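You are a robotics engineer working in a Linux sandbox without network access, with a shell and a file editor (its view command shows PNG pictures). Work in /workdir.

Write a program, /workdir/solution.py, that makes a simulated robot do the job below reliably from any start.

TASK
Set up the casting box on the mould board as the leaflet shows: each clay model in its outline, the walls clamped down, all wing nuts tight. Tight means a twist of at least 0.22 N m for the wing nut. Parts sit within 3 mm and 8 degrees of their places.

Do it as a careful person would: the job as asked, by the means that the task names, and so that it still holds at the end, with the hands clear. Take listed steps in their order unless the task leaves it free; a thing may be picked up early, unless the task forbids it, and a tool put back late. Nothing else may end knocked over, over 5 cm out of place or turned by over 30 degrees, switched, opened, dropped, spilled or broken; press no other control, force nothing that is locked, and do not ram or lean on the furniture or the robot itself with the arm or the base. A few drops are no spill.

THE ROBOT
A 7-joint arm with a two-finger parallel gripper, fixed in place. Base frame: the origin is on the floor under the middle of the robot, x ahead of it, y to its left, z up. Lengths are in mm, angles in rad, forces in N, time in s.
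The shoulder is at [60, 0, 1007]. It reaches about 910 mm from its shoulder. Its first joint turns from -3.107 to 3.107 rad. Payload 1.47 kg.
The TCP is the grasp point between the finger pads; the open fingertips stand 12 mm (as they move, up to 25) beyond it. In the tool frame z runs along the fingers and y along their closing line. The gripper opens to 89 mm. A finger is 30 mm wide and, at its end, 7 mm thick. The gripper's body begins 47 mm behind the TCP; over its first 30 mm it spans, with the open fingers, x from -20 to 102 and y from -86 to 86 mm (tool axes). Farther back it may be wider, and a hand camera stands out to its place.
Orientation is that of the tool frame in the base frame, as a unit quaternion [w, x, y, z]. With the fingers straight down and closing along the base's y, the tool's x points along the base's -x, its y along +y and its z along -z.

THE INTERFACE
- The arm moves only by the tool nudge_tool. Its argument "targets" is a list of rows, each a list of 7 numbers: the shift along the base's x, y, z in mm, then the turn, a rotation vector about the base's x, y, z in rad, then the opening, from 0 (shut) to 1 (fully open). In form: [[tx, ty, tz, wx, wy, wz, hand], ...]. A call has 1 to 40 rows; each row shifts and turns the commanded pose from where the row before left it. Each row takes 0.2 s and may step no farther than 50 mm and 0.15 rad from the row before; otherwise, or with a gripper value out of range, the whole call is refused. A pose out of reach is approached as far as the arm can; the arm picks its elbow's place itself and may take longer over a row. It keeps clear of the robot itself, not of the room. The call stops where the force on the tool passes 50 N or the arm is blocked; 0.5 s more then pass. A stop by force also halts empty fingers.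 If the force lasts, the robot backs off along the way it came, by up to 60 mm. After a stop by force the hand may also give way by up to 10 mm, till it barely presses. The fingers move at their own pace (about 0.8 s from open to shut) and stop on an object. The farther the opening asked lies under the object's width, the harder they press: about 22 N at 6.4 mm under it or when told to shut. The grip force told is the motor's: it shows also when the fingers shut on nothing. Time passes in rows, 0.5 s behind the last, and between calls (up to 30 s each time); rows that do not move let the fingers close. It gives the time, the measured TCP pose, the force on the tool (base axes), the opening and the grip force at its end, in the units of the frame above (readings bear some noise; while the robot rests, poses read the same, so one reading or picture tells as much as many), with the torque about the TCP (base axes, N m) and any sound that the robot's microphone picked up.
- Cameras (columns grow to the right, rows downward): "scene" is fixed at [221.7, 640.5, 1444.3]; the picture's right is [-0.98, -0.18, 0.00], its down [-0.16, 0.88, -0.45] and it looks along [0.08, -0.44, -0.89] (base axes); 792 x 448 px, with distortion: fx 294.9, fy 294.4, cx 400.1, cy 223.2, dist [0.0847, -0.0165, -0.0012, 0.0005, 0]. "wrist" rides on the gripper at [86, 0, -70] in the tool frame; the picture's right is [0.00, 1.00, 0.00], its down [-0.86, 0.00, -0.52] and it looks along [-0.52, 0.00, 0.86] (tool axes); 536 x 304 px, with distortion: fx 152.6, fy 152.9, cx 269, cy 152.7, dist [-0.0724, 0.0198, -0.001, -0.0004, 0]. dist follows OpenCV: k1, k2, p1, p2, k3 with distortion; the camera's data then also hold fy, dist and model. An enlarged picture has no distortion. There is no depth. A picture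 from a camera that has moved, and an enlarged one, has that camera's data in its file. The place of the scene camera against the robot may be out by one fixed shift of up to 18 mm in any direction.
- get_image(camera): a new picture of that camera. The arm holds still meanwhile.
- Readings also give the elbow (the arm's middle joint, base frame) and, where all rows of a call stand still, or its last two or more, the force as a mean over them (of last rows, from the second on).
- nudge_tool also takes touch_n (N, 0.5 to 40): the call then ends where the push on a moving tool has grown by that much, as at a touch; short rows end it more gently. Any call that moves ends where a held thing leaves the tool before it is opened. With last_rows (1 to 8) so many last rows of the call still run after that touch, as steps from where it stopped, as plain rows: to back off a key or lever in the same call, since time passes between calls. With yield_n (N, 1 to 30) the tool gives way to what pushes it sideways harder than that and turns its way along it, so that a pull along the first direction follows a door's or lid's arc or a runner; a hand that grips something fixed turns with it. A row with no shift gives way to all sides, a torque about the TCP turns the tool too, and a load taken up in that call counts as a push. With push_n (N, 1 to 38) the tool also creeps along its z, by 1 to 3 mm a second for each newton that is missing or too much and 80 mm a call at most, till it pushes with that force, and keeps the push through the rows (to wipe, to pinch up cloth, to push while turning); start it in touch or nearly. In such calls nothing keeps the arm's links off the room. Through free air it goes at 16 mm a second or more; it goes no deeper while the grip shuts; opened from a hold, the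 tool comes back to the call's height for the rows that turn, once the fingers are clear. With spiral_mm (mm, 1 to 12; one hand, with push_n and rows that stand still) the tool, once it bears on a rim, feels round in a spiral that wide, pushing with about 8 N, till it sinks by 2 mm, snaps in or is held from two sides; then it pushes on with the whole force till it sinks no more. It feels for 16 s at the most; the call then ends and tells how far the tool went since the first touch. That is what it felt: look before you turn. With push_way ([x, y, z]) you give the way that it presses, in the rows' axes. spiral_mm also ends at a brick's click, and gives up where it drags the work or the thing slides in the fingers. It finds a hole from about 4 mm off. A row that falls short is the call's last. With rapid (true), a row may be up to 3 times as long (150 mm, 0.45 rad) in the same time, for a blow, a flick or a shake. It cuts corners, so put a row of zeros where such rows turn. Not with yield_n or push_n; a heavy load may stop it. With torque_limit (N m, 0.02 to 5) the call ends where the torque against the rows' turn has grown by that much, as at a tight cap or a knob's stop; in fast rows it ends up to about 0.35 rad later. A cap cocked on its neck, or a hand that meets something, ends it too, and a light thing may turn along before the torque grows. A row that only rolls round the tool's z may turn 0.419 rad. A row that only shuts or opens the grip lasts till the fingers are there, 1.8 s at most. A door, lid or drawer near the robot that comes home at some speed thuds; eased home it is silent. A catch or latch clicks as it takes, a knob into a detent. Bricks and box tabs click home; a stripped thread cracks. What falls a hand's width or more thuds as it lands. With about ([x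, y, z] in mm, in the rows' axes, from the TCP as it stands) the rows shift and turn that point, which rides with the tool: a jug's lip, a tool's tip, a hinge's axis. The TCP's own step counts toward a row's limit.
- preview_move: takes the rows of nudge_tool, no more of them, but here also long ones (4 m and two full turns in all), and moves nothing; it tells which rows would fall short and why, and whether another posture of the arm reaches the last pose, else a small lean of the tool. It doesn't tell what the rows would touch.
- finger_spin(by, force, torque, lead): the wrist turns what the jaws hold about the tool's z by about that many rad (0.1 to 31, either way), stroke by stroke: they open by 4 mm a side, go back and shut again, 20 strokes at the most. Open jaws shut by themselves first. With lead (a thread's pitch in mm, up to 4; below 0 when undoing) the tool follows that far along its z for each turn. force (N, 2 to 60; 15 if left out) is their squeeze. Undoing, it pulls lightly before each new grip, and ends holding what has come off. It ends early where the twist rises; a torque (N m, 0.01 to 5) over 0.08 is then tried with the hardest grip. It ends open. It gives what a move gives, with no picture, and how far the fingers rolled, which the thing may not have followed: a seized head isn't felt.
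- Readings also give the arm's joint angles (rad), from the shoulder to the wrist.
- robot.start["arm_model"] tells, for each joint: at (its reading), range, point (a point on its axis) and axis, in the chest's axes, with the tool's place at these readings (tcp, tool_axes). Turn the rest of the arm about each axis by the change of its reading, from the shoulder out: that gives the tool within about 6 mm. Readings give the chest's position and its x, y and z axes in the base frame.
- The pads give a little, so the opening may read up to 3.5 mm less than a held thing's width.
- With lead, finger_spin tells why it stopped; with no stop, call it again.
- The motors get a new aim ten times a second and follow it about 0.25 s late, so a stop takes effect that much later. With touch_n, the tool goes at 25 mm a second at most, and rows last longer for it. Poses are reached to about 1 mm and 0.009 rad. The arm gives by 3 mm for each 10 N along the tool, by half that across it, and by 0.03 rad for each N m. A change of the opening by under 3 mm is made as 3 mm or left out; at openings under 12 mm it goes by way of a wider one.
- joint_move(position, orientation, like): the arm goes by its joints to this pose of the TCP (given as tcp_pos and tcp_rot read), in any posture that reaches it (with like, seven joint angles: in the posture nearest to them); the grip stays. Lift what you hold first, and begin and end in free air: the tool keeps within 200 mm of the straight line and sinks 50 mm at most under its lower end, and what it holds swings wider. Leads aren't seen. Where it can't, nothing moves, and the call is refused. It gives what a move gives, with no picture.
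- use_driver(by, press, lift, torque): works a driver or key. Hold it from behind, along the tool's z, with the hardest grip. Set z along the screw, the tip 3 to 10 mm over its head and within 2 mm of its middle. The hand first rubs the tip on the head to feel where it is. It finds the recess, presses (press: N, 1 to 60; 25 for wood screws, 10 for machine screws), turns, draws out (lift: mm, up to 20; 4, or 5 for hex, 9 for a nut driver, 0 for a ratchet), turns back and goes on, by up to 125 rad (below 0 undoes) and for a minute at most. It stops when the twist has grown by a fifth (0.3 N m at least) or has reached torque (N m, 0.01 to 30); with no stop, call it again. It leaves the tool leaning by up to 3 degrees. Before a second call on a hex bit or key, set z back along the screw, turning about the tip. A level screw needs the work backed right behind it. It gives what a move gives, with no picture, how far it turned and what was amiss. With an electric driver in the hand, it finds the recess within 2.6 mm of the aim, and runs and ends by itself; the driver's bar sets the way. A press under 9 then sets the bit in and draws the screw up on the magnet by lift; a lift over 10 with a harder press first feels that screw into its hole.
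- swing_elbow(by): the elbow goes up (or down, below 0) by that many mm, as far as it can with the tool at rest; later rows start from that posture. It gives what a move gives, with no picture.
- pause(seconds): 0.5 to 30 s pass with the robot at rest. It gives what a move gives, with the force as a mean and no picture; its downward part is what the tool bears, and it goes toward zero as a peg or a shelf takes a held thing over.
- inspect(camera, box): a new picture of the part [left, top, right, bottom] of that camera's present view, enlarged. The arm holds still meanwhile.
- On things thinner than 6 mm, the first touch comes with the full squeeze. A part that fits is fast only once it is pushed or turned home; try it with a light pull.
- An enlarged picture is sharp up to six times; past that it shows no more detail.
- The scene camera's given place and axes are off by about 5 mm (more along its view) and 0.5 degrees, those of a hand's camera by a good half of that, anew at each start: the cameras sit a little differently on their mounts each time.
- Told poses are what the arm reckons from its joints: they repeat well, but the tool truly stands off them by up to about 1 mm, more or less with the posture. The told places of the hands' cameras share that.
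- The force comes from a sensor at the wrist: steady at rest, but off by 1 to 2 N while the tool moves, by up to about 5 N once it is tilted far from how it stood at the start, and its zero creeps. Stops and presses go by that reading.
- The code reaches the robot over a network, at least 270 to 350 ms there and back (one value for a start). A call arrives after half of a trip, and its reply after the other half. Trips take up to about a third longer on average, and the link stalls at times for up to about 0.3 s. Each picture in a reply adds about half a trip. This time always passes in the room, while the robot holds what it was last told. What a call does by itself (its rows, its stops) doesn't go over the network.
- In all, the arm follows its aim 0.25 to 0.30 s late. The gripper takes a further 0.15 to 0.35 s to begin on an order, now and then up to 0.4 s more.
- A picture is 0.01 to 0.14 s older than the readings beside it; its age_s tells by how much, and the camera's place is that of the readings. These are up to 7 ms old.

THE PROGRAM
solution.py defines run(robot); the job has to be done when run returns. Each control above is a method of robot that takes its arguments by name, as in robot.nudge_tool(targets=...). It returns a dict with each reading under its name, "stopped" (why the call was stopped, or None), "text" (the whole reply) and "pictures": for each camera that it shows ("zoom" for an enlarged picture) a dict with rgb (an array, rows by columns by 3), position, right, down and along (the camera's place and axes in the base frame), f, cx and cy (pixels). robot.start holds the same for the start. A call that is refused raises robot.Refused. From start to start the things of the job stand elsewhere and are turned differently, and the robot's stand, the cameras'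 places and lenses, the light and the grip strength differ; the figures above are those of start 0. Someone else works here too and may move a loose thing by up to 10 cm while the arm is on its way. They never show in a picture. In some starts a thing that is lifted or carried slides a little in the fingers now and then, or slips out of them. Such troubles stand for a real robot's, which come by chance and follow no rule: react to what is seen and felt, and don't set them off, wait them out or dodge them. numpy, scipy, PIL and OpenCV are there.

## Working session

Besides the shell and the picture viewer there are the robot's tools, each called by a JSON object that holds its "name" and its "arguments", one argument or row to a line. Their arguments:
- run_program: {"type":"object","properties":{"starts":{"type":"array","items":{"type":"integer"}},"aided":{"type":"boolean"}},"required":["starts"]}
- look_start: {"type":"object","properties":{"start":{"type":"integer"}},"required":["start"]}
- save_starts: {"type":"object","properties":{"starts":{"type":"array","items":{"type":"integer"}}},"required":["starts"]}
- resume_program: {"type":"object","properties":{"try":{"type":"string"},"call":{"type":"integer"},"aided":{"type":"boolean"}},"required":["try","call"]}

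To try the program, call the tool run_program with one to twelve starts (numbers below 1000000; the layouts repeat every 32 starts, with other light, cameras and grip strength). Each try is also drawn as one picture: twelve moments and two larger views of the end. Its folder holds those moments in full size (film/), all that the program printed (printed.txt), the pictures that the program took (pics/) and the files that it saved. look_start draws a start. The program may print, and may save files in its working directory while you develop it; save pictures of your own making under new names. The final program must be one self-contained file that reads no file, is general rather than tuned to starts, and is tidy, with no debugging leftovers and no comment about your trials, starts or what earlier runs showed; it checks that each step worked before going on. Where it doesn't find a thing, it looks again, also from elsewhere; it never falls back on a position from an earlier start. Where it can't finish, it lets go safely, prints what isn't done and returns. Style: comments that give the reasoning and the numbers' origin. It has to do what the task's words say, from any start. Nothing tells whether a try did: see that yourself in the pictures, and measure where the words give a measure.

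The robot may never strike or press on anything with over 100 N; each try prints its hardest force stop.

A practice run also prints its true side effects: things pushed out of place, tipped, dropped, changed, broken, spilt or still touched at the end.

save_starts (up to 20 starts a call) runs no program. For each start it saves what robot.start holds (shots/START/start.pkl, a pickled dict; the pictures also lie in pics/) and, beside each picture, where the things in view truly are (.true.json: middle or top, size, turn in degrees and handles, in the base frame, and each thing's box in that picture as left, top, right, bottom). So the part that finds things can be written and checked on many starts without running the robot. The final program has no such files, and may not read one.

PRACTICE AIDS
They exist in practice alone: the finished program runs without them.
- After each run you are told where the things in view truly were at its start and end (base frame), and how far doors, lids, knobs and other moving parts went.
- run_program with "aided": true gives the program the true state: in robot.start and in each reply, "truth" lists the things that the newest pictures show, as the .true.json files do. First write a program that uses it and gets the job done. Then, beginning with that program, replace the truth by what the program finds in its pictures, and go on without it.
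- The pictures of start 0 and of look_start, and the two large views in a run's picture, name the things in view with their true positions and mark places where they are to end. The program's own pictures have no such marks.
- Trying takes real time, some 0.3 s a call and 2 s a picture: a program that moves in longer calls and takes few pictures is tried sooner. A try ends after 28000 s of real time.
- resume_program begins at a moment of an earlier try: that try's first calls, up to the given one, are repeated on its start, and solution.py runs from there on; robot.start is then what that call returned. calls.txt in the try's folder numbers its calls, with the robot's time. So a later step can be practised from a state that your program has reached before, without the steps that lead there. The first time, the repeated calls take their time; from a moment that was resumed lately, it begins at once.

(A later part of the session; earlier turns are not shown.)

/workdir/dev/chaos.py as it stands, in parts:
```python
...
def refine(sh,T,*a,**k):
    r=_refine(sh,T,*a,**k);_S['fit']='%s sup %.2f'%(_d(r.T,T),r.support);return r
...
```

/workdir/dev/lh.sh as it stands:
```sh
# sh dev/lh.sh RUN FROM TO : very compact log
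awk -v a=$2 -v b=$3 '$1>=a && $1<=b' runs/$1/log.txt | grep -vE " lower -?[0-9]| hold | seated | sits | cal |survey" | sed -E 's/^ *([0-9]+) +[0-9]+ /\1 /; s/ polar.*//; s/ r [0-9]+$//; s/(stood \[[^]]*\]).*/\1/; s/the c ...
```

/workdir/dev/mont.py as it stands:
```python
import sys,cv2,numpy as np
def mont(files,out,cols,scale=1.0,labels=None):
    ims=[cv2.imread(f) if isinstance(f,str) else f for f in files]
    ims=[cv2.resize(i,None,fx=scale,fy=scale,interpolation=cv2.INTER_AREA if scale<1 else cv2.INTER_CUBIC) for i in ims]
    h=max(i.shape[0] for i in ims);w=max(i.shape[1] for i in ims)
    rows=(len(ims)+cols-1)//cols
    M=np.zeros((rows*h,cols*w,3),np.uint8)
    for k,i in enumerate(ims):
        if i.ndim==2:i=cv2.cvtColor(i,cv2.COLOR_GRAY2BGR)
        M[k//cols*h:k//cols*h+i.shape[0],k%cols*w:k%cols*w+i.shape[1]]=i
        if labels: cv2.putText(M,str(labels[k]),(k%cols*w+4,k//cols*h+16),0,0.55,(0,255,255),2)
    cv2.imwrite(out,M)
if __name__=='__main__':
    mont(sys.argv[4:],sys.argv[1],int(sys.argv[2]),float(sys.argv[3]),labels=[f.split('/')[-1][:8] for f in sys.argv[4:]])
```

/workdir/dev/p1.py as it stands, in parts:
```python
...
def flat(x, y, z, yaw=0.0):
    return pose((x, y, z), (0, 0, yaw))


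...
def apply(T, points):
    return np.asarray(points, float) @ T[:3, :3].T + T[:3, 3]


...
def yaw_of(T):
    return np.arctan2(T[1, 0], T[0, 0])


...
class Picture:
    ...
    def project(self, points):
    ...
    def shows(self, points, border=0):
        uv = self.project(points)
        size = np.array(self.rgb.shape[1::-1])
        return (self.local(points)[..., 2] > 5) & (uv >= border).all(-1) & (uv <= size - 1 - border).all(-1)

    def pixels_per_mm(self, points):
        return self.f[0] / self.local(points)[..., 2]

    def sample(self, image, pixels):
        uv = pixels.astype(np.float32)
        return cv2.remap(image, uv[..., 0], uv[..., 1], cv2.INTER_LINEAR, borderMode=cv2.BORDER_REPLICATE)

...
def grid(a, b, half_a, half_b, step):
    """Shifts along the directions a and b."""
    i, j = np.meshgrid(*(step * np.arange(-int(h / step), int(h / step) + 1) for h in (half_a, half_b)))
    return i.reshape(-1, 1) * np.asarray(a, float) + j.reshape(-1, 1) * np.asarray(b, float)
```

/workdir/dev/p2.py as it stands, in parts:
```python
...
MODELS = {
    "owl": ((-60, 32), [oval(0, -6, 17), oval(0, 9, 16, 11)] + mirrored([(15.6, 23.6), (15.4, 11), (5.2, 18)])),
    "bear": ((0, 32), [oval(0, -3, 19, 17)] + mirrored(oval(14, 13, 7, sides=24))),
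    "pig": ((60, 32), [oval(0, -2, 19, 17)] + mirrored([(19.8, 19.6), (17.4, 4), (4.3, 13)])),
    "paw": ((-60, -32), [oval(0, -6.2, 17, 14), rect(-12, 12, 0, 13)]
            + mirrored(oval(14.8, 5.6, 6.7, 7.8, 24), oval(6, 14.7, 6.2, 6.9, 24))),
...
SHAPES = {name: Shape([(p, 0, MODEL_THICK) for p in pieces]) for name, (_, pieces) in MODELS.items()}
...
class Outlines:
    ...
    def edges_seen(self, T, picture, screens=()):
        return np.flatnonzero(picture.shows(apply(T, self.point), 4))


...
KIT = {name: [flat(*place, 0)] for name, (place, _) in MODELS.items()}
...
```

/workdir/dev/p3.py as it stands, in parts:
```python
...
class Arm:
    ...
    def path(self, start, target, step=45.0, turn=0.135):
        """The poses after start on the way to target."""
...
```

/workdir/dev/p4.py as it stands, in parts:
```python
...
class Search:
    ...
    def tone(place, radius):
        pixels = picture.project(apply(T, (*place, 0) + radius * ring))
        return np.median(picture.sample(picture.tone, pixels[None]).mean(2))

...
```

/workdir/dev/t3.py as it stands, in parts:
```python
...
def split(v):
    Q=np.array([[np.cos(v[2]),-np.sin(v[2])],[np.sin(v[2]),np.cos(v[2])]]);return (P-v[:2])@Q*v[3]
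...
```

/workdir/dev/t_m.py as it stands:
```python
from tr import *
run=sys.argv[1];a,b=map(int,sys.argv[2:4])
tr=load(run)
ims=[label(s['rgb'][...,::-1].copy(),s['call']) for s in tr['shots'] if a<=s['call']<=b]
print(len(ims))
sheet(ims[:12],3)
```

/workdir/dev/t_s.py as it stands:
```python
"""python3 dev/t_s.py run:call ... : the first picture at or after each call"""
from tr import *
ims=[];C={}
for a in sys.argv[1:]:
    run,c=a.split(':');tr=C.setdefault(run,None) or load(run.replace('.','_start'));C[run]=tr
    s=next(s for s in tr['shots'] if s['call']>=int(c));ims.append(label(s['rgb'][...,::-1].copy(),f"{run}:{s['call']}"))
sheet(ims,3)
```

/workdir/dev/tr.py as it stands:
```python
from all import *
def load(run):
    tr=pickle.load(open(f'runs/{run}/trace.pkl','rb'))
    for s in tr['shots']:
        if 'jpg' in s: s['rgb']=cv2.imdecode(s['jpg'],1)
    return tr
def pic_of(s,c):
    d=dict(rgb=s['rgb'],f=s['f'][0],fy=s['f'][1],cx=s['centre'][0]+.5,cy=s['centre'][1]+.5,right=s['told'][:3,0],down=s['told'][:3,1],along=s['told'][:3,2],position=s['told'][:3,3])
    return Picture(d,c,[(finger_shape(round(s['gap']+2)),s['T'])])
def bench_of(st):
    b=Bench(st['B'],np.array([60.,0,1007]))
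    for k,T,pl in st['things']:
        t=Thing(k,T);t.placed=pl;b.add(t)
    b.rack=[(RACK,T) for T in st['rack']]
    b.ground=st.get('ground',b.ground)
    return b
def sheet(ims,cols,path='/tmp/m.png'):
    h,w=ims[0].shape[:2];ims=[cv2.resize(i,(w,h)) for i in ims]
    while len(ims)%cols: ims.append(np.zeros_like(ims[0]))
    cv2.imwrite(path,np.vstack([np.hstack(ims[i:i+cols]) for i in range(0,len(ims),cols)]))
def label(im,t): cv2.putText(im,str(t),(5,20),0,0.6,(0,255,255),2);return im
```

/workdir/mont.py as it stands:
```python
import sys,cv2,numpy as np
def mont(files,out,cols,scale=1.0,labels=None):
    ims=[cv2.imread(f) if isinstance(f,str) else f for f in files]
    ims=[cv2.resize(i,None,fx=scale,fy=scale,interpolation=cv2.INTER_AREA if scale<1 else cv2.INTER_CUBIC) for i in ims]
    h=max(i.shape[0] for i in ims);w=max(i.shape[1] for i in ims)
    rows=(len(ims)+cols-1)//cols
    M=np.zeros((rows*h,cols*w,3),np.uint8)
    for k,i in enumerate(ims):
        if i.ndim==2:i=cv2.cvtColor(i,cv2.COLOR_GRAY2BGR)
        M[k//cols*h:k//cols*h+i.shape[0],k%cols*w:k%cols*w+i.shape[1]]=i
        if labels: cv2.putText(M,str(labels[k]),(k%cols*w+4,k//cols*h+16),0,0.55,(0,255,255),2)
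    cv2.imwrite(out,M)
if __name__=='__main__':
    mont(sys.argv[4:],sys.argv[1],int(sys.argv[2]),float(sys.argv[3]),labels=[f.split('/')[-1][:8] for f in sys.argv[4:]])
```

View /tmp/m.png

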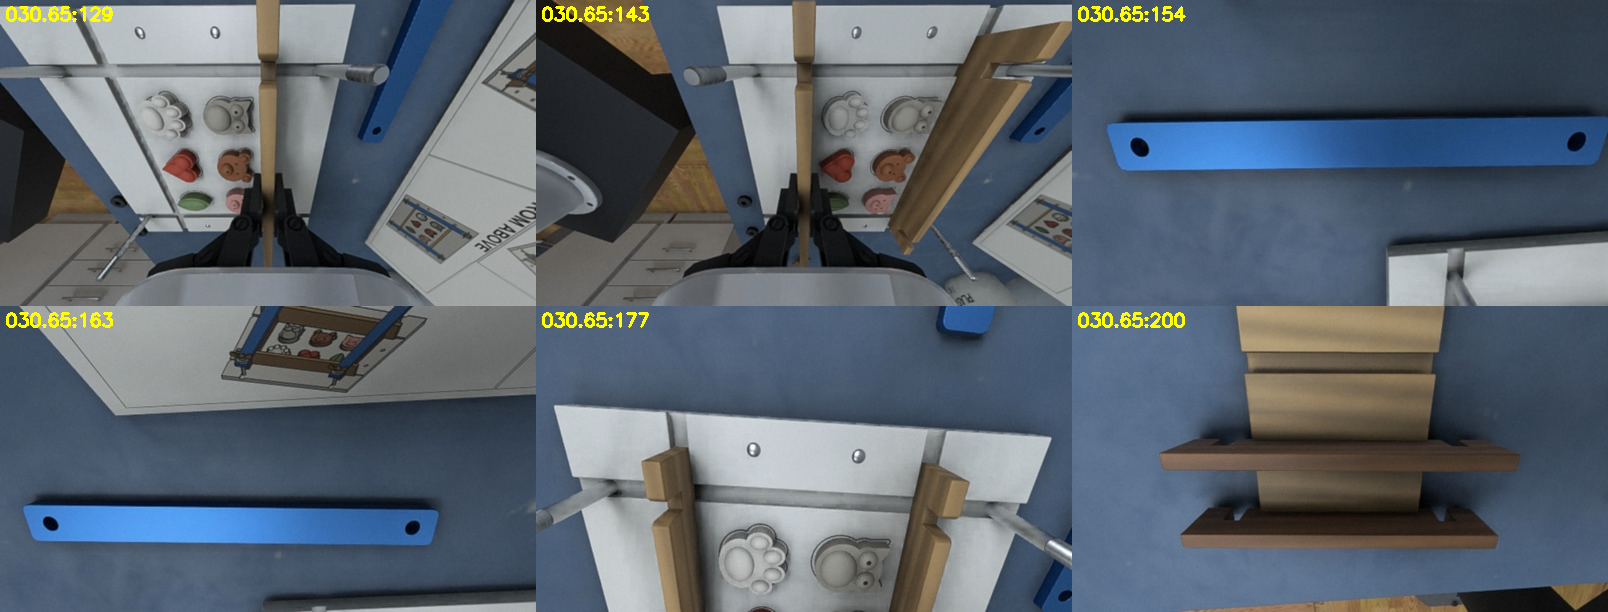

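```bash
cd /workdir && cat dev/all.py; head -12 runs/030_start65/log.txt | cut -c1-200; cat > /tmp/a.py <<'E'
import sys;sys.path.insert(0,'dev')
from tr import *
tr=load('030_start65');st=tr['states']['survey']
for k,T,p in st['things']: print(k,apply(T,SHAPES[k].middle).round(),round(np.degrees(yaw_of(T))))
print([s['call'] for s in tr['shots'][:24]])
E
python3 /tmp/a.py; python3 dev/t_m.py 030_start65 22 40
```

```text
import pickle,sys,json,glob,time,os
_here=os.path.dirname(os.path.abspath(__file__))
for _f in sorted(glob.glob(_here+'/p[0-9].py')): exec(compile(open(_f).read(),_f,'exec'))
from mont import mont
np.set_printoptions(precision=2,suppress=True,linewidth=200)
def draw(pic,items,screens=(),k=2,crop=None):
    im=cv2.resize(pic.rgb[...,::-1],None,fx=k,fy=k,interpolation=cv2.INTER_CUBIC)
    for sh,T in items:
        s=sh.edges_seen(T,pic,screens)
        for u in (pic.project(apply(T,sh.point[s]))+.5)*k-.5: cv2.circle(im,(int(round(u[0])),int(round(u[1]))),1 if k>1 else 0,(0,255,0),-1)
    if crop: im=im[:,crop[0]*k:crop[1]*k]
    return im
def truth(n):
    out={}
    for f in glob.glob('shots/%d/pics/*.true.json'%n):
        for t in json.load(open(f))['things']: out[(t['name'],tuple(t['centre']))]=t
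    return list(out.values())
  19   46 cal [ 0.2  1.1 -4.3] [-0.36, 0.01, 0.03] [345.6 346.1 758.5] -45.04
  34   74 survey missing []
  36   98 locate owl True [415.5  80.5 746.5] moved 0.3 lean 0 merit [1.3, 1.3] r 365
  41  111 pick owl w 34.0 gap 33.5 play 7.0 polar [1.12, 0.0, 0.0] J3 0.26
  43  117  hold [-0.2  0.2 -0.5 -0.1 -0.3 -0.4] sup 0.93
  45  122   lower 3.9 True err [0.06, 0.23, 0.03]
  45  122  seated [-0.2  0.2 -0.1  0.3  0.2  0. ] F [-0.1  0.3  0.7]
  48  126  sits owl True [ 0.4  0.7 -0.   0.  -0.  -0. ] sup 0.95
  48  126 == installed owl
  50  131 locate bear True [697.7  55.9 746.5] moved 1.2 lean 0 merit [1.28, 1.23] r 640
  55  144 pick bear w 45.6 gap 45.2 play 7.0 polar [-0.75, -0.0, 0.0] J3 0.35
  57  151  hold [-0.1  0.   0.9  0.1  0.2 -0.2] sup 0.96
leaflet [598. 609. 875.] -45
tub [896. 330. 797.] -48
long wall [ 84. 563. 773.] 130
long wall [119. 593. 773.] 130
short wall [ 48. 534. 773.] 130
short wall [400. 598. 767.] 132
bar [178. 628. 747.] 133
bar [376. 600. 747.] 132
heart [735. 242. 747.] -163
bear [697.  55. 747.] -72
owl [416.  80. 747.] -141
leaf [611. 295. 747.] 27
paw [498. 237. 747.] 119
pig [629. 211. 747.] -163
nut [624.  29. 749.] -174
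nut [628. 109. 749.] -113
nut [559. -43. 749.] 31
nut [482.  99. 749.] 42
washer [341. 110. 745.] -45
washer [522.  -2. 745.] -37
washer [693. 148. 745.] -47
washer [285. 169. 745.] -51
[5, 7, 9, 11, 13, 15, 17, 19, 22, 24, 27, 29, 32, 34, 36, 43, 48, 50, 57, 62, 65, 72, 77, 79]
7
```

View /tmp/m.png

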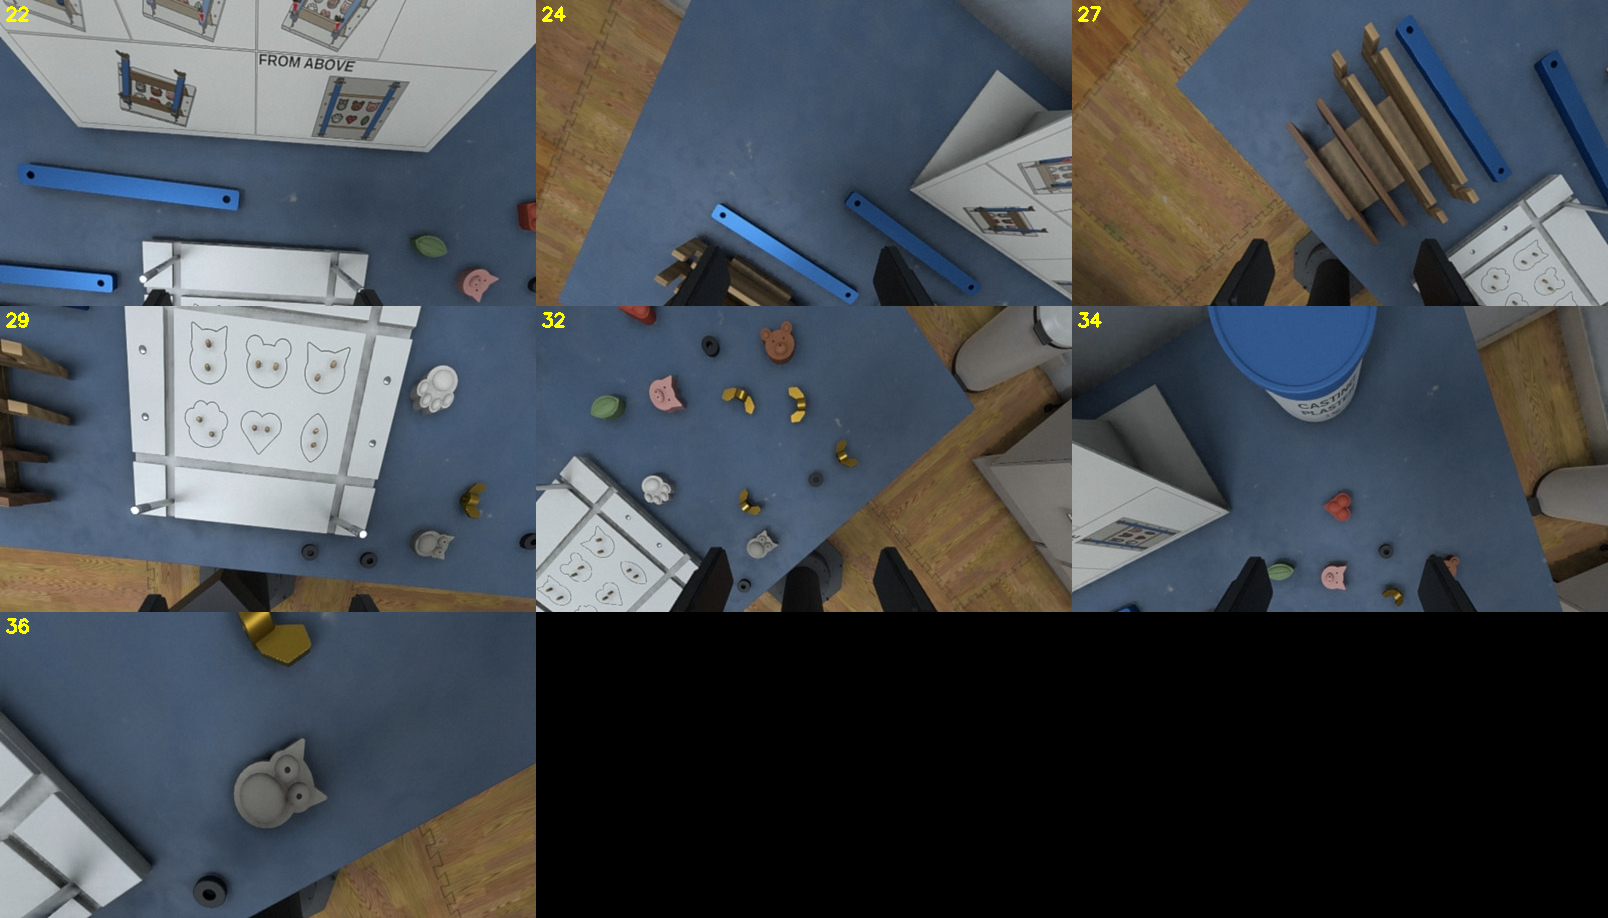

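```bash
cd /workdir && cat > dev/t_col.py <<'E'
from tr import *
def mask(pic,shape,T):
    m=np.zeros(pic.rgb.shape[:2],np.uint8)
    for c in shape.corners: cv2.fillConvexPoly(m,cv2.convexHull(np.round(pic.project(apply(T,c))).astype(np.int32)),1)
    return m
rows=[]
runs=['023_start%d'%i for i in(3,8,9,10,11,12)]+['026_start%d'%i for i in(5,13,14,15,16,17,18,19)]+['027_start%d'%i for i in(32,33,34,36,38,39)]
kinds=list(KIT)
for run in runs:
    tr=load(run);st=tr['states']['survey'];shots=[s for s in tr['shots'] if s['call']<37]
    pics=[pic_of(s,st['c']) for s in shots];row=[]
    white=np.median(pics[0].rgb[100:200,200:330].reshape(-1,3),0);row.append(white)
    for k in kinds:
        T=next((T for kk,T,_ in st['things'] if kk==k),None)
        if T is None: row.append(np.zeros(3));continue
        p=max(pics,key=lambda p:len(SHAPES[k].edges_seen(T,p))*p.pixels_per_mm(T[:3,3]))
        row.append(np.median(p.rgb[mask(p,SHAPES[k],T)>0],0))
    b=st['B']@flat(0,175,-18);p=max(pics,key=lambda p:p.shows(b[:3,3],5)*p.pixels_per_mm(b[:3,3]));u=p.project(b[:3,3]).astype(int);row.append(p.rgb[u[1],u[0]])
    rows.append(row)
im=cv2.resize(np.array(rows,np.uint8)[...,::-1],None,fx=50,fy=24,interpolation=0);cv2.imwrite('/tmp/m.png',im);print(['white']+kinds+['table'])
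E
python3 dev/t_col.py
```

```text
Traceback (most recent call last):
  File "/workdir/dev/t_col.py", line 10, in <module>
    tr=load(run);st=tr['states']['survey'];shots=[s for s in tr['shots'] if s['call']<37]
  File "/workdir/dev/tr.py", line 3, in load
    tr=pickle.load(open(f'runs/{run}/trace.pkl','rb'))
                   ~~~~^^^^^^^^^^^^^^^^^^^^^^^^^^^^^^
FileNotFoundError: [Errno 2] No such file or directory: 'runs/023_start3/trace.pkl'
```

View /tmp/m.png

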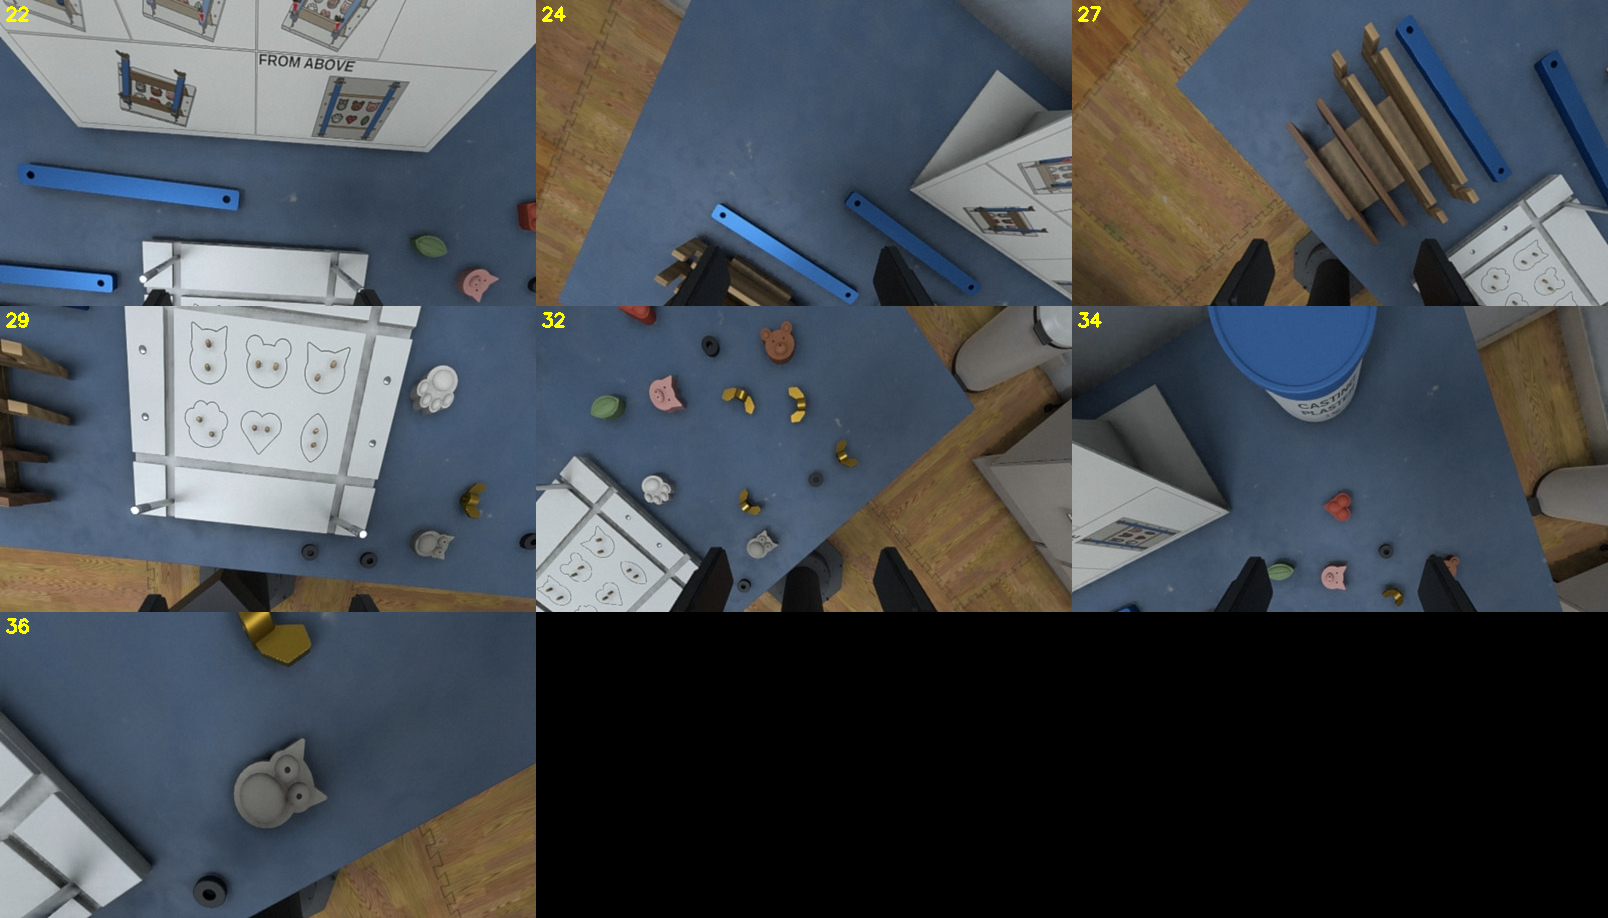

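```bash
cd /workdir && ls runs/*/trace.pkl | cut -d/ -f2 | tr '\n' ' '; sed -i "s|^runs=.*|runs=[f.split('/')[1] for f in sorted(glob.glob('runs/0[23]*/trace.pkl')) if f>'runs/021']|" dev/t_col.py; sed -i "s|tr=load(run);st=tr\['states'\]\['survey'\];|tr=load(run);st=tr['states'].get('survey')\n    if not st: continue\n    |" dev/t_col.py; python3 dev/t_col.py
```

```text
017_start0 018_start0 019_start0 020_start0 021_start3 021_start5 021_start6 022_start3 024_start13 025_start10 027_start34 028_start40 028_start41 028_start42 028_start43 029_start44 029_start45 029_start46 029_start47 030_start48 030_start49 030_start50 030_start51 030_start64 030_start65 ['white', 'owl', 'bear', 'pig', 'paw', 'heart', 'leaf', 'long wall', 'short wall', 'bar', 'washer', 'nut', 'table']
```

View /tmp/m.png

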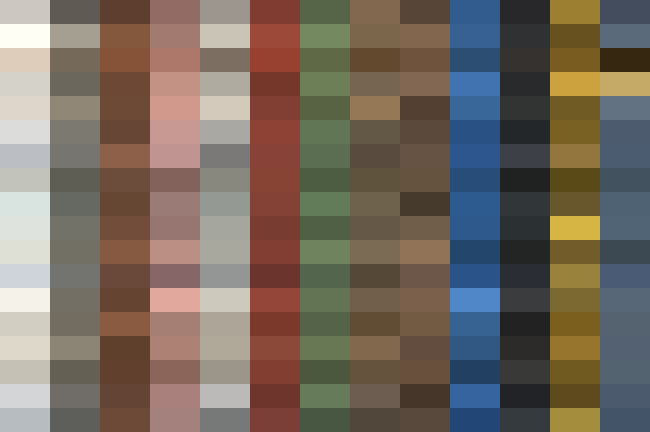

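```bash
cd /workdir && cat > /tmp/b.py <<'E'
import glob,re,collections
C=collections.defaultdict(lambda:[0,0,[]])
for f in sorted(glob.glob('runs/02[3-9]_*/log.txt')+glob.glob('runs/03*/log.txt')):
    L=open(f).read().split('\n');last=None;chaos=False;lean=None
    for l in L:
        m=re.search(r'locate (.*) True.*lean (\d+)',l)
        if m: lean=(m[1],m[2]);last=None;chaos=False
        m=re.search(r'pick (.*) w ([\d.]+) gap ([\d.]+).*polar \[(.*)\]',l)
        if m:
            p=[float(x) for x in m[4].split(',')]
            k=m[1] if m[1] in('nut','washer','bar','long wall','short wall') else 'model'
            last=(k,lean[1] if k=='nut' else '',round(float(m[2])/3)*3 if k=='nut' else '', 'leaning' if abs(p[1])+abs(p[2])>.05 else '');C[last][0]+=1
        if 'CHAOS drop' in l: chaos=True
        if ('slipped out' in l or 'has turned' in l) and not chaos and 'FAILED' in l:
            k=last or (lean,'lift');C[k][1]+=1;C[k][2].append(f.split('/')[1][:3]+'.'+f.split('/')[1][9:]+':'+l.split()[0]+'t'*('turned' in l))
for k,v in sorted(C.items(),key=str): print(k,v)
E
python3 /tmp/b.py
```

```text
Traceback (most recent call last):
  File "/tmp/b.py", line 12, in <module>
    last=(k,lean[1] if k=='nut' else '',round(float(m[2])/3)*3 if k=='nut' else '', 'leaning' if abs(p[1])+abs(p[2])>.05 else '');C[last][0]+=1
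            ~~~~^^^
TypeError: 'NoneType' object is not subscriptable
```

```bash
cd /workdir && sed -i "s/chaos=False;lean=None/chaos=False;lean=('','')/" /tmp/b.py; python3 /tmp/b.py
```

```text
('bar', '', '', '') [65, 0, []]
('bar', '', '', 'leaning') [11, 0, []]
('long wall', '', '', '') [91, 0, []]
('long wall', '', '', 'leaning') [7, 0, []]
('model', '', '', '') [300, 2, ['023.13:138', '026.5:57']]
('model', '', '', 'leaning') [33, 1, ['029.46:54']]
('nut', '', 15, '') [106, 4, ['023.3:377', '026.15:309', '026.19:466', '026.19:566']]
('nut', '', 15, 'leaning') [1, 0, []]
('nut', '', 18, '') [22, 0, []]
('nut', '', 18, 'leaning') [2, 1, ['026.15:503']]
('nut', '', 21, '') [1, 0, []]
('nut', '', 42, '') [114, 10, ['023.13:370', '023.3:456', '023.5:447', '023.5:540', '026.13:480', '026.14:544', '026.16:505t', '026.5:484t', '026.5:487t', '026.5:501']]
('nut', '', 42, 'leaning') [1, 0, []]
('nut', '0', 15, '') [17, 0, []]
('nut', '0', 15, 'leaning') [1, 0, []]
('nut', '123', 21, '') [1, 0, []]
('nut', '123', 42, '') [8, 1, ['030.51:584']]
('nut', '82', 42, 'leaning') [1, 0, []]
('nut', '88', 42, '') [1, 0, []]
('nut', '90', 18, '') [28, 0, []]
('nut', '90', 42, '') [26, 2, ['030.51:558', '030.51:645']]
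('nut', '90', 42, 'leaning') [1, 0, []]
('short wall', '', '', '') [96, 6, ['023.12:199', '028.42:350', '028.43:361', '029.45:459', '029.45:537', '029.46:296']]
('short wall', '', '', 'leaning') [14, 0, []]
('washer', '', '', '') [151, 1, ['026.16:233']]
('washer', '', '', 'leaning') [15, 0, []]
(('', ''), 'lift') [0, 1, ['027.32:41']]
(('heart', '0'), 'lift') [0, 2, ['028.41:177', '030.51:95']]
(('long wall', '90'), 'lift') [0, 1, ['028.41:246']]
(('nut', '90'), 'lift') [0, 2, ['028.42:453', '030.51:516']]
(('owl', '0'), 'lift') [0, 2, ['029.45:42', '029.46:65']]
(('short wall', '0'), 'lift') [0, 2, ['029.45:374', '029.46:245']]
```

```bash
cd /workdir && sh dev/lh.sh 030_start48 360 400; sh dev/lh.sh 030_start48 505 556; echo; sh dev/lh.sh 030_start49 396 412;sh dev/lh.sh 030_start49 515 535; echo;  sh dev/lh.sh 030_start51 640 680; python3 dev/t_s.py 030.48:384 030.48:511 030.48:516 030.48:538 030.49:525 030.49:529 030.51:447 030.51:451 030.51:650 030.51:660 030.64:402 030.64:406
```

```text
360 pick nut w 41 gap 41 play 6.0
364 aside [622 344 823]
366 locate nut True [634 345 747] moved 0.6 lean 123 merit [1.15, 0.77]
371 pick nut w 41 gap 41 play 7.0
372 ! {} ['heard: thud'] gap 55 F [-0.4, 0.0, -0.2]
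373 CHAOS drop nut row 5 at [186 178. 111]
374 FAILED the nut slipped out of the fingers
381 ! {} ['out of reach, approached as far as the arm can: row 2 (row 2: the arm is stretched; short by 8.0 mm and 0.035 rad)'] ga
381 FAILED the arm didn't arrive: it fell short
384 ! {} ['out of reach, approached as far as the arm can: row 1 (row 1: the arm is stretched; short by 7.0 mm and 0.035 rad)'] ga
384 FAILED the arm didn't arrive: it fell short
387 ! {} ['out of reach, approached as far as the arm can: row 1 (row 1: the arm is stretched; short by 7.0 mm and 0.035 rad)'] ga
387 FAILED the arm didn't arrive: it fell short
390 ! {} ['out of reach, approached as far as the arm can: row 1 (row 1: the arm is stretched; short by 7.0 mm and 0.035 rad)'] ga
390 FAILED the arm didn't arrive: it fell short
390 CHAOS LOST nut the arm didn't arrive: it fell short
397 locate nut True [667 313 750] moved 30 lean 0 merit [1.1, 1.05]
400 lower(pick) 2.9
400 FAILED a finger met something on the way down to the nut
507 pick nut w 16 gap 16 play 7.0
508 ! {} ['heard: thud'] gap 31 F [-0.1, -0.4, 0.6]
509 CHAOS drop nut row 32 at [-41 -59 123]
510 FAILED the nut slipped out of the fingers
531 locate nut True [433 290 763] moved 56 lean 82 ASKEW merit [0.96, 0.94]
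531 locate nut True [433 290 763] moved 74 lean 82 ASKEW merit None
531 locate nut True [433 290 763] moved 95 lean 82 ASKEW merit None
536 pick nut w 42 gap 28 play 5.0
540 aside [549 411 834]
550 locate nut False [550 414 747] moved 0.0 lean 82 merit [0.91, 0.9]
550 FAILED no nut is to be found
550 CHAOS LOST nut no nut is to be found
555 end, cpu 113

521 == installed nut
531 locate nut False [ 646 -194. 747] moved 0.0 lean 90 merit [0.86, 0.85]
531 FAILED no nut is to be found
531 CHAOS LOST nut no nut is to be found

640 pick nut w 41 gap 40 play 7.0
644 ! {} stopped in row 7: the held thing left the tool; [] gap 29 F [-0.1, 0.3, -0.1]
645 FAILED the nut slipped out of the fingers
651 locate nut True [ 384 -411 749] moved 5.0 lean 0 merit [1.01, 0.99]
654 lower(pick) 17.3
654 FAILED a finger met something on the way down to the nut
658 locate nut True [ 366 -401 749] moved 20 lean 0 merit [1.09, 1.09]
658 truth [385.0, -412.0, 750] 0 [740.0, 761]
661 lower(pick) 17.2
661 FAILED a finger met something on the way down to the nut
665 locate nut True [ 385 -411 749] moved 21 lean 0 merit [1.08, 1.01]
668 lower(pick) 12.3
668 FAILED a finger met something on the way down to the nut
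672 locate nut True [ 358 -405 749] moved 27 lean 0 merit [1.13, 1.06]
672 truth [385.0, -411.0, 750] 0 [740.0, 761]
675 lower(pick) 10.6
675 FAILED a finger met something on the way down to the nut
675 CHAOS LOST nut a finger met something on the way down to the nut
680 end, cpu 118
```

View /tmp/m.png

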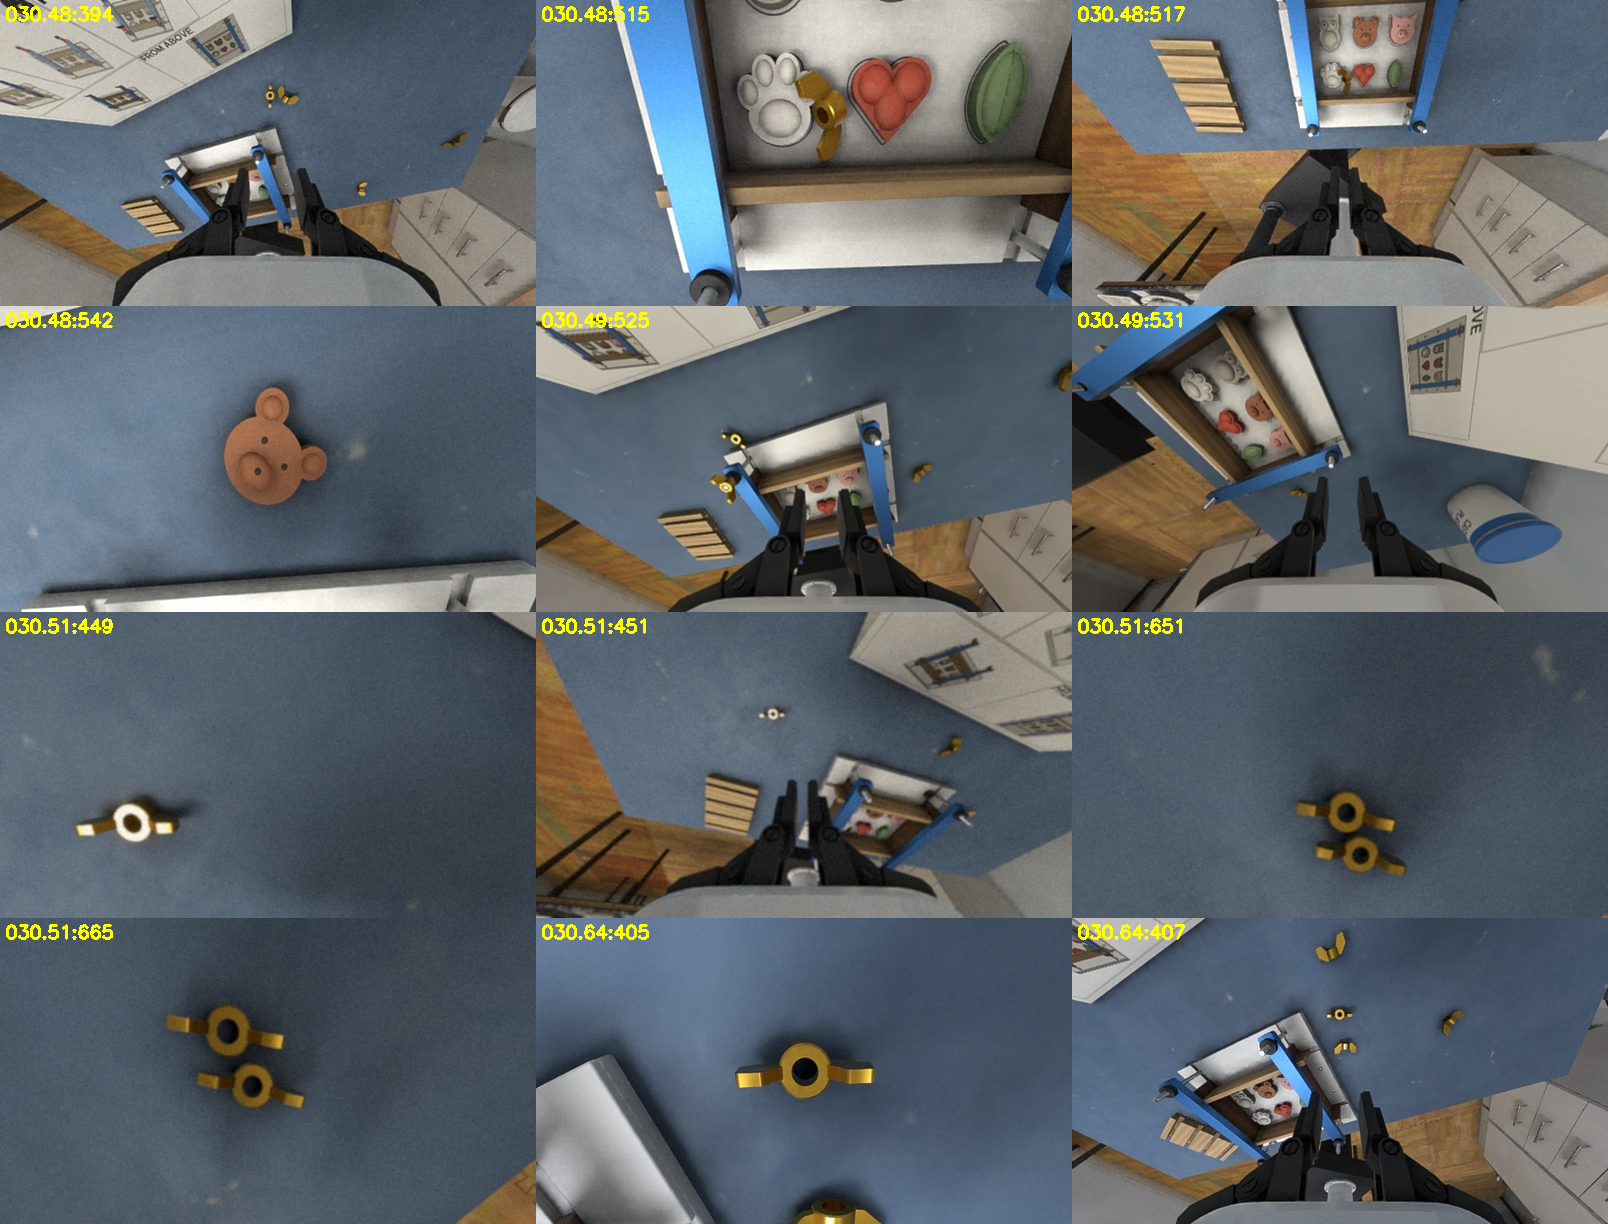

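```bash
cd /workdir && cat > dev/t_col2.py <<'E'
from tr import *
NAME={'long wall':'long mould','short wall':'short mould'}
def mask(pic,shape,T):
    m=np.zeros(pic.rgb.shape[:2],np.uint8)
    for c in shape.corners: cv2.fillConvexPoly(m,cv2.convexHull(np.round(pic.project(apply(T,c))).astype(np.int32)),1)
    return m
D={k:[] for k in list(KIT)+['table','board']};rng=np.random.default_rng(0)
for run in [f.split('/')[1] for f in sorted(glob.glob('runs/0[23]*/trace.pkl')) if f>'runs/028']:
    tr=load(run);st=tr['states']['survey'];p=pic_of(tr['shots'][0],st['c'])
    white=np.median(p.sample(p.tone,p.project(apply(st['B'],grid((1,0,0),(0,1,0),90,60,10)))[None])[0],0);print(run,(white**2-8).round())
    L=tr['locates']
    for i,(call,idx,st) in enumerate(L):
        s=next((s for s in tr['shots'] if s['call']>call),None)
        k,T,_=st['things'][idx]
        if s is None or s['kind']: continue
        p=pic_of(s,st['c']);f=refine(SHAPES[k],T,[p],(3,3,.3,.003,.003,.1))
        if f.support<0.75 or not any(NAME.get(k,k) in x['name'] and np.linalg.norm(apply(f.T,SHAPES[k].middle)-x['centre'])<6 for x in s['truth'] or []): continue
        m=cv2.erode(mask(p,SHAPES[k],f.T),np.ones((5,5),np.uint8))>0
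        def feat(t):
            l=2*np.log(t/white);return np.c_[l[:,0]-l[:,1],l[:,2]-l[:,1],l.mean(1)]
        D[k].append(feat(p.tone[m])[rng.integers(0,m.sum(),60)])
        if k in MODELS: D['table'].append(feat(p.tone[::40,::60].reshape(-1,3))[:60])
    for s in tr['shots'][:8]:
        p=pic_of(s,st['c']);D['board'].append(feat(p.sample(p.tone,p.project(apply(st['B'],grid((1,0,0),(0,1,0),110,80,20)))[None])[0])[:60])
pickle.dump(D,open('/tmp/col.pkl','wb'))
im=np.full((700,1500,3),255,np.uint8)
col=dict(owl=(128,128,128),bear=(30,70,140),pig=(180,150,255),paw=(200,200,0),heart=(0,0,255),leaf=(0,180,0),bar=(255,0,0),washer=(0,0,0),nut=(0,200,230),table=(255,0,255),board=(200,220,200));col['long wall']=(0,130,255);col['short wall']=(90,0,90)
for k,v in D.items():
    a=np.vstack(v);med=np.array([np.median(x,0) for x in v]);print('%-10s'%k,len(v),np.median(a,0),'px5-95',np.percentile(a,5,0),np.percentile(a,95,0),'med',med.min(0),med.max(0))
    for u,w,b in a[rng.integers(0,len(a),2500)]:
        cv2.circle(im,(int(400+u*300),int(220-w*300)),1,col[k],-1);cv2.circle(im,(int(1400+b*180),int(220-w*300)),1,col[k],-1)
cv2.imwrite('/tmp/m.png',im)
E
python3 dev/t_col2.py
```

```text
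028_start40 [221. 214. 201.]
028_start41 [215. 217. 215.]
028_start42 [182. 185. 189.]
028_start43 [191. 193. 184.]
029_start44 [220. 229. 226.]
029_start45 [223. 229. 224.]
029_start46 [214. 215. 206.]
029_start47 [197. 202. 208.]
030_start48 [234. 233. 223.]
030_start49 [199. 195. 183.]
030_start50 [220. 215. 201.]
030_start51 [193. 187. 176.]
030_start64 [204. 205. 207.]
030_start65 [180. 186. 189.]
owl        19 [ 0.03 -0.06 -0.62] px5-95 [ 0.01 -0.07 -0.98] [ 0.04 -0.04 -0.35] med [ 0.02 -0.07 -0.76] [ 0.04 -0.05 -0.37]
bear       17 [ 0.38 -0.26 -0.95] px5-95 [ 0.35 -0.31 -1.26] [ 0.42 -0.22 -0.77] med [ 0.37 -0.27 -1.05] [ 0.4  -0.24 -0.77]
pig        17 [ 0.28 -0.04 -0.46] px5-95 [ 0.25 -0.06 -0.73] [ 0.31 -0.03 -0.28] med [ 0.26 -0.05 -0.67] [ 0.3  -0.03 -0.32]
paw        21 [ 0.02 -0.02 -0.32] px5-95 [ 0.01 -0.04 -0.6 ] [ 0.03 -0.01 -0.1 ] med [ 0.01 -0.03 -0.5 ] [ 0.03 -0.02 -0.1 ]
heart      17 [ 0.72 -0.18 -1.03] px5-95 [ 0.65 -0.23 -1.29] [ 0.77 -0.13 -0.8 ] med [ 0.71 -0.2  -1.19] [ 0.74 -0.17 -0.89]
leaf       16 [-0.16 -0.31 -0.84] px5-95 [-0.18 -0.33 -1.05] [-0.14 -0.27 -0.68] med [-0.17 -0.32 -0.99] [-0.16 -0.3  -0.74]
long wall  39 [ 0.17 -0.26 -0.68] px5-95 [ 0.11 -0.32 -1.34] [ 0.21 -0.16 -0.29] med [ 0.16 -0.31 -1.13] [ 0.19 -0.23 -0.4 ]
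short wall 46 [ 0.24 -0.21 -0.88] px5-95 [ 0.17 -0.28 -1.48] [ 0.28 -0.12 -0.59] med [ 0.21 -0.26 -1.31] [ 0.27 -0.17 -0.65]
bar        4 [-0.59  0.44 -0.79] px5-95 [-0.62  0.39 -1.17] [-0.54  0.48 -0.39] med [-0.59  0.43 -0.82] [-0.58  0.45 -0.73]
washer     41 [-0.02  0.04 -1.42] px5-95 [-0.12 -0.   -2.32] [ 0.02  0.13 -1.07] med [-0.05 -0.01 -1.96] [ 0.    0.06 -1.05]
nut        5 [ 0.23 -0.96 -1.  ] px5-95 [-0.02 -1.13 -2.02] [ 0.32 -0.   -0.48] med [ 0.21 -0.99 -1.09] [ 0.24 -0.87 -0.61]
table      107 [-0.16  0.18 -0.79] px5-95 [-0.19 -0.17 -1.16] [ 0.2   0.21 -0.07] med [-0.18 -0.01 -0.95] [ 0.01  0.2  -0.18]
board      112 [-0.    0.   -0.03] px5-95 [-0.01 -0.02 -0.82] [0.01 0.02 0.14] med [-0.03 -0.01 -1.37] [0.01 0.06 0.18]
```

View /tmp/m.png

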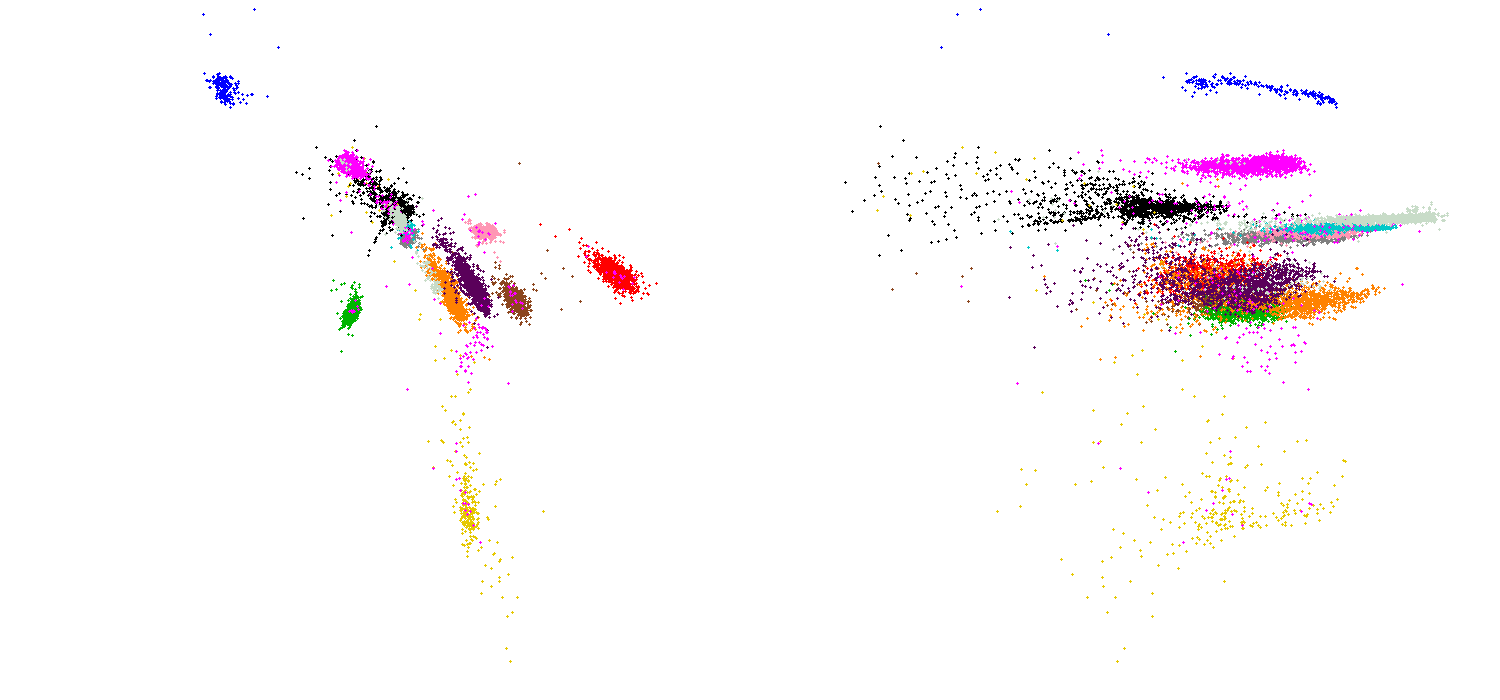

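```bash
cd /workdir && sed -n 370,386p runs/030_start48/calls.txt | cut -c1-260; grep -E "^ *(360|371) " runs/030_start48/log.txt; cat > dev/t_seg.py <<'E'
from tr import *
COL={"table":(-.16,.18,-.8),"board":(0,0,-.1),"owl":(.03,-.06,-.6),"bear":(.38,-.26,-.95),"pig":(.28,-.04,-.45),"paw":(.02,-.025,-.3),"heart":(.72,-.18,-1),"leaf":(-.16,-.31,-.85),"long wall":(.17,-.26,-.7),"short wall":(.24,-.21,-.9),"bar":(-.59,.44,-.8),"washer":(-.02,.04,-1.5),"nut":(.23,-.85,-1)}
show=np.array([(90,60,40),(255,255,255),(128,128,128),(30,70,140),(180,150,255),(200,200,0),(0,0,255),(0,180,0),(0,130,255),(150,0,150),(255,0,0),(0,0,0),(0,255,255)],np.uint8)
ims=[];C={}
for a in sys.argv[1:]:
    run,c=a.split(':');tr=C.get(run) or load(run.replace('.','_start'));C[run]=tr
    st=tr['states']['survey'];p=pic_of(tr['shots'][0],st['c'])
    white=np.median(p.sample(p.tone,p.project(apply(st['B'],grid((1,0,0),(0,1,0),90,60,10)))[None])[0],0)
    s=next(s for s in tr['shots'] if s['call']>=int(c));p=pic_of(s,st['c'])
    l=2*np.log(p.tone/white);f=np.dstack([l[...,0]-l[...,1],l[...,2]-l[...,1],l.mean(2)])
    d=np.linalg.norm((f[:,:,None]-np.array(list(COL.values())))*(1,1,.05),axis=3)
    ims.append(np.hstack([label(s['rgb'][...,::-1].copy(),f"{run}:{s['call']}")[:,:460],show[d.argmin(2)][:,76:460]]))
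sheet(ims,2)
E
python3 dev/t_seg.py 030.48:515 030.48:517 029.45:147 030.51:449 030.49:392 030.51:325 030.65:27 030.65:32
```

```text
370 896.5 s nudge_tool
371 898.4 s nudge_tool
372 901.3 s nudge_tool
373 903.6 s nudge_tool
374 904.9 s nudge_tool
375 906.6 s nudge_tool
376 908.1 s nudge_tool
377 910.2 s nudge_tool
378 910.5 s inspect
379 915.0 s nudge_tool
380 915.4 s inspect
381 917.4 s nudge_tool
382 918.8 s nudge_tool
383 920.3 s nudge_tool
384 921.5 s nudge_tool
385 923.1 s nudge_tool
386 924.6 s nudge_tool
 360  872 pick nut w 41.8 gap 41.2 play 6.0 polar [1.03, 0.0, 0.0] J3 -0.03
 371  898 pick nut w 41.5 gap 41.2 play 7.0 polar [0.52, -0.0, 0.0] J3 0.07
```

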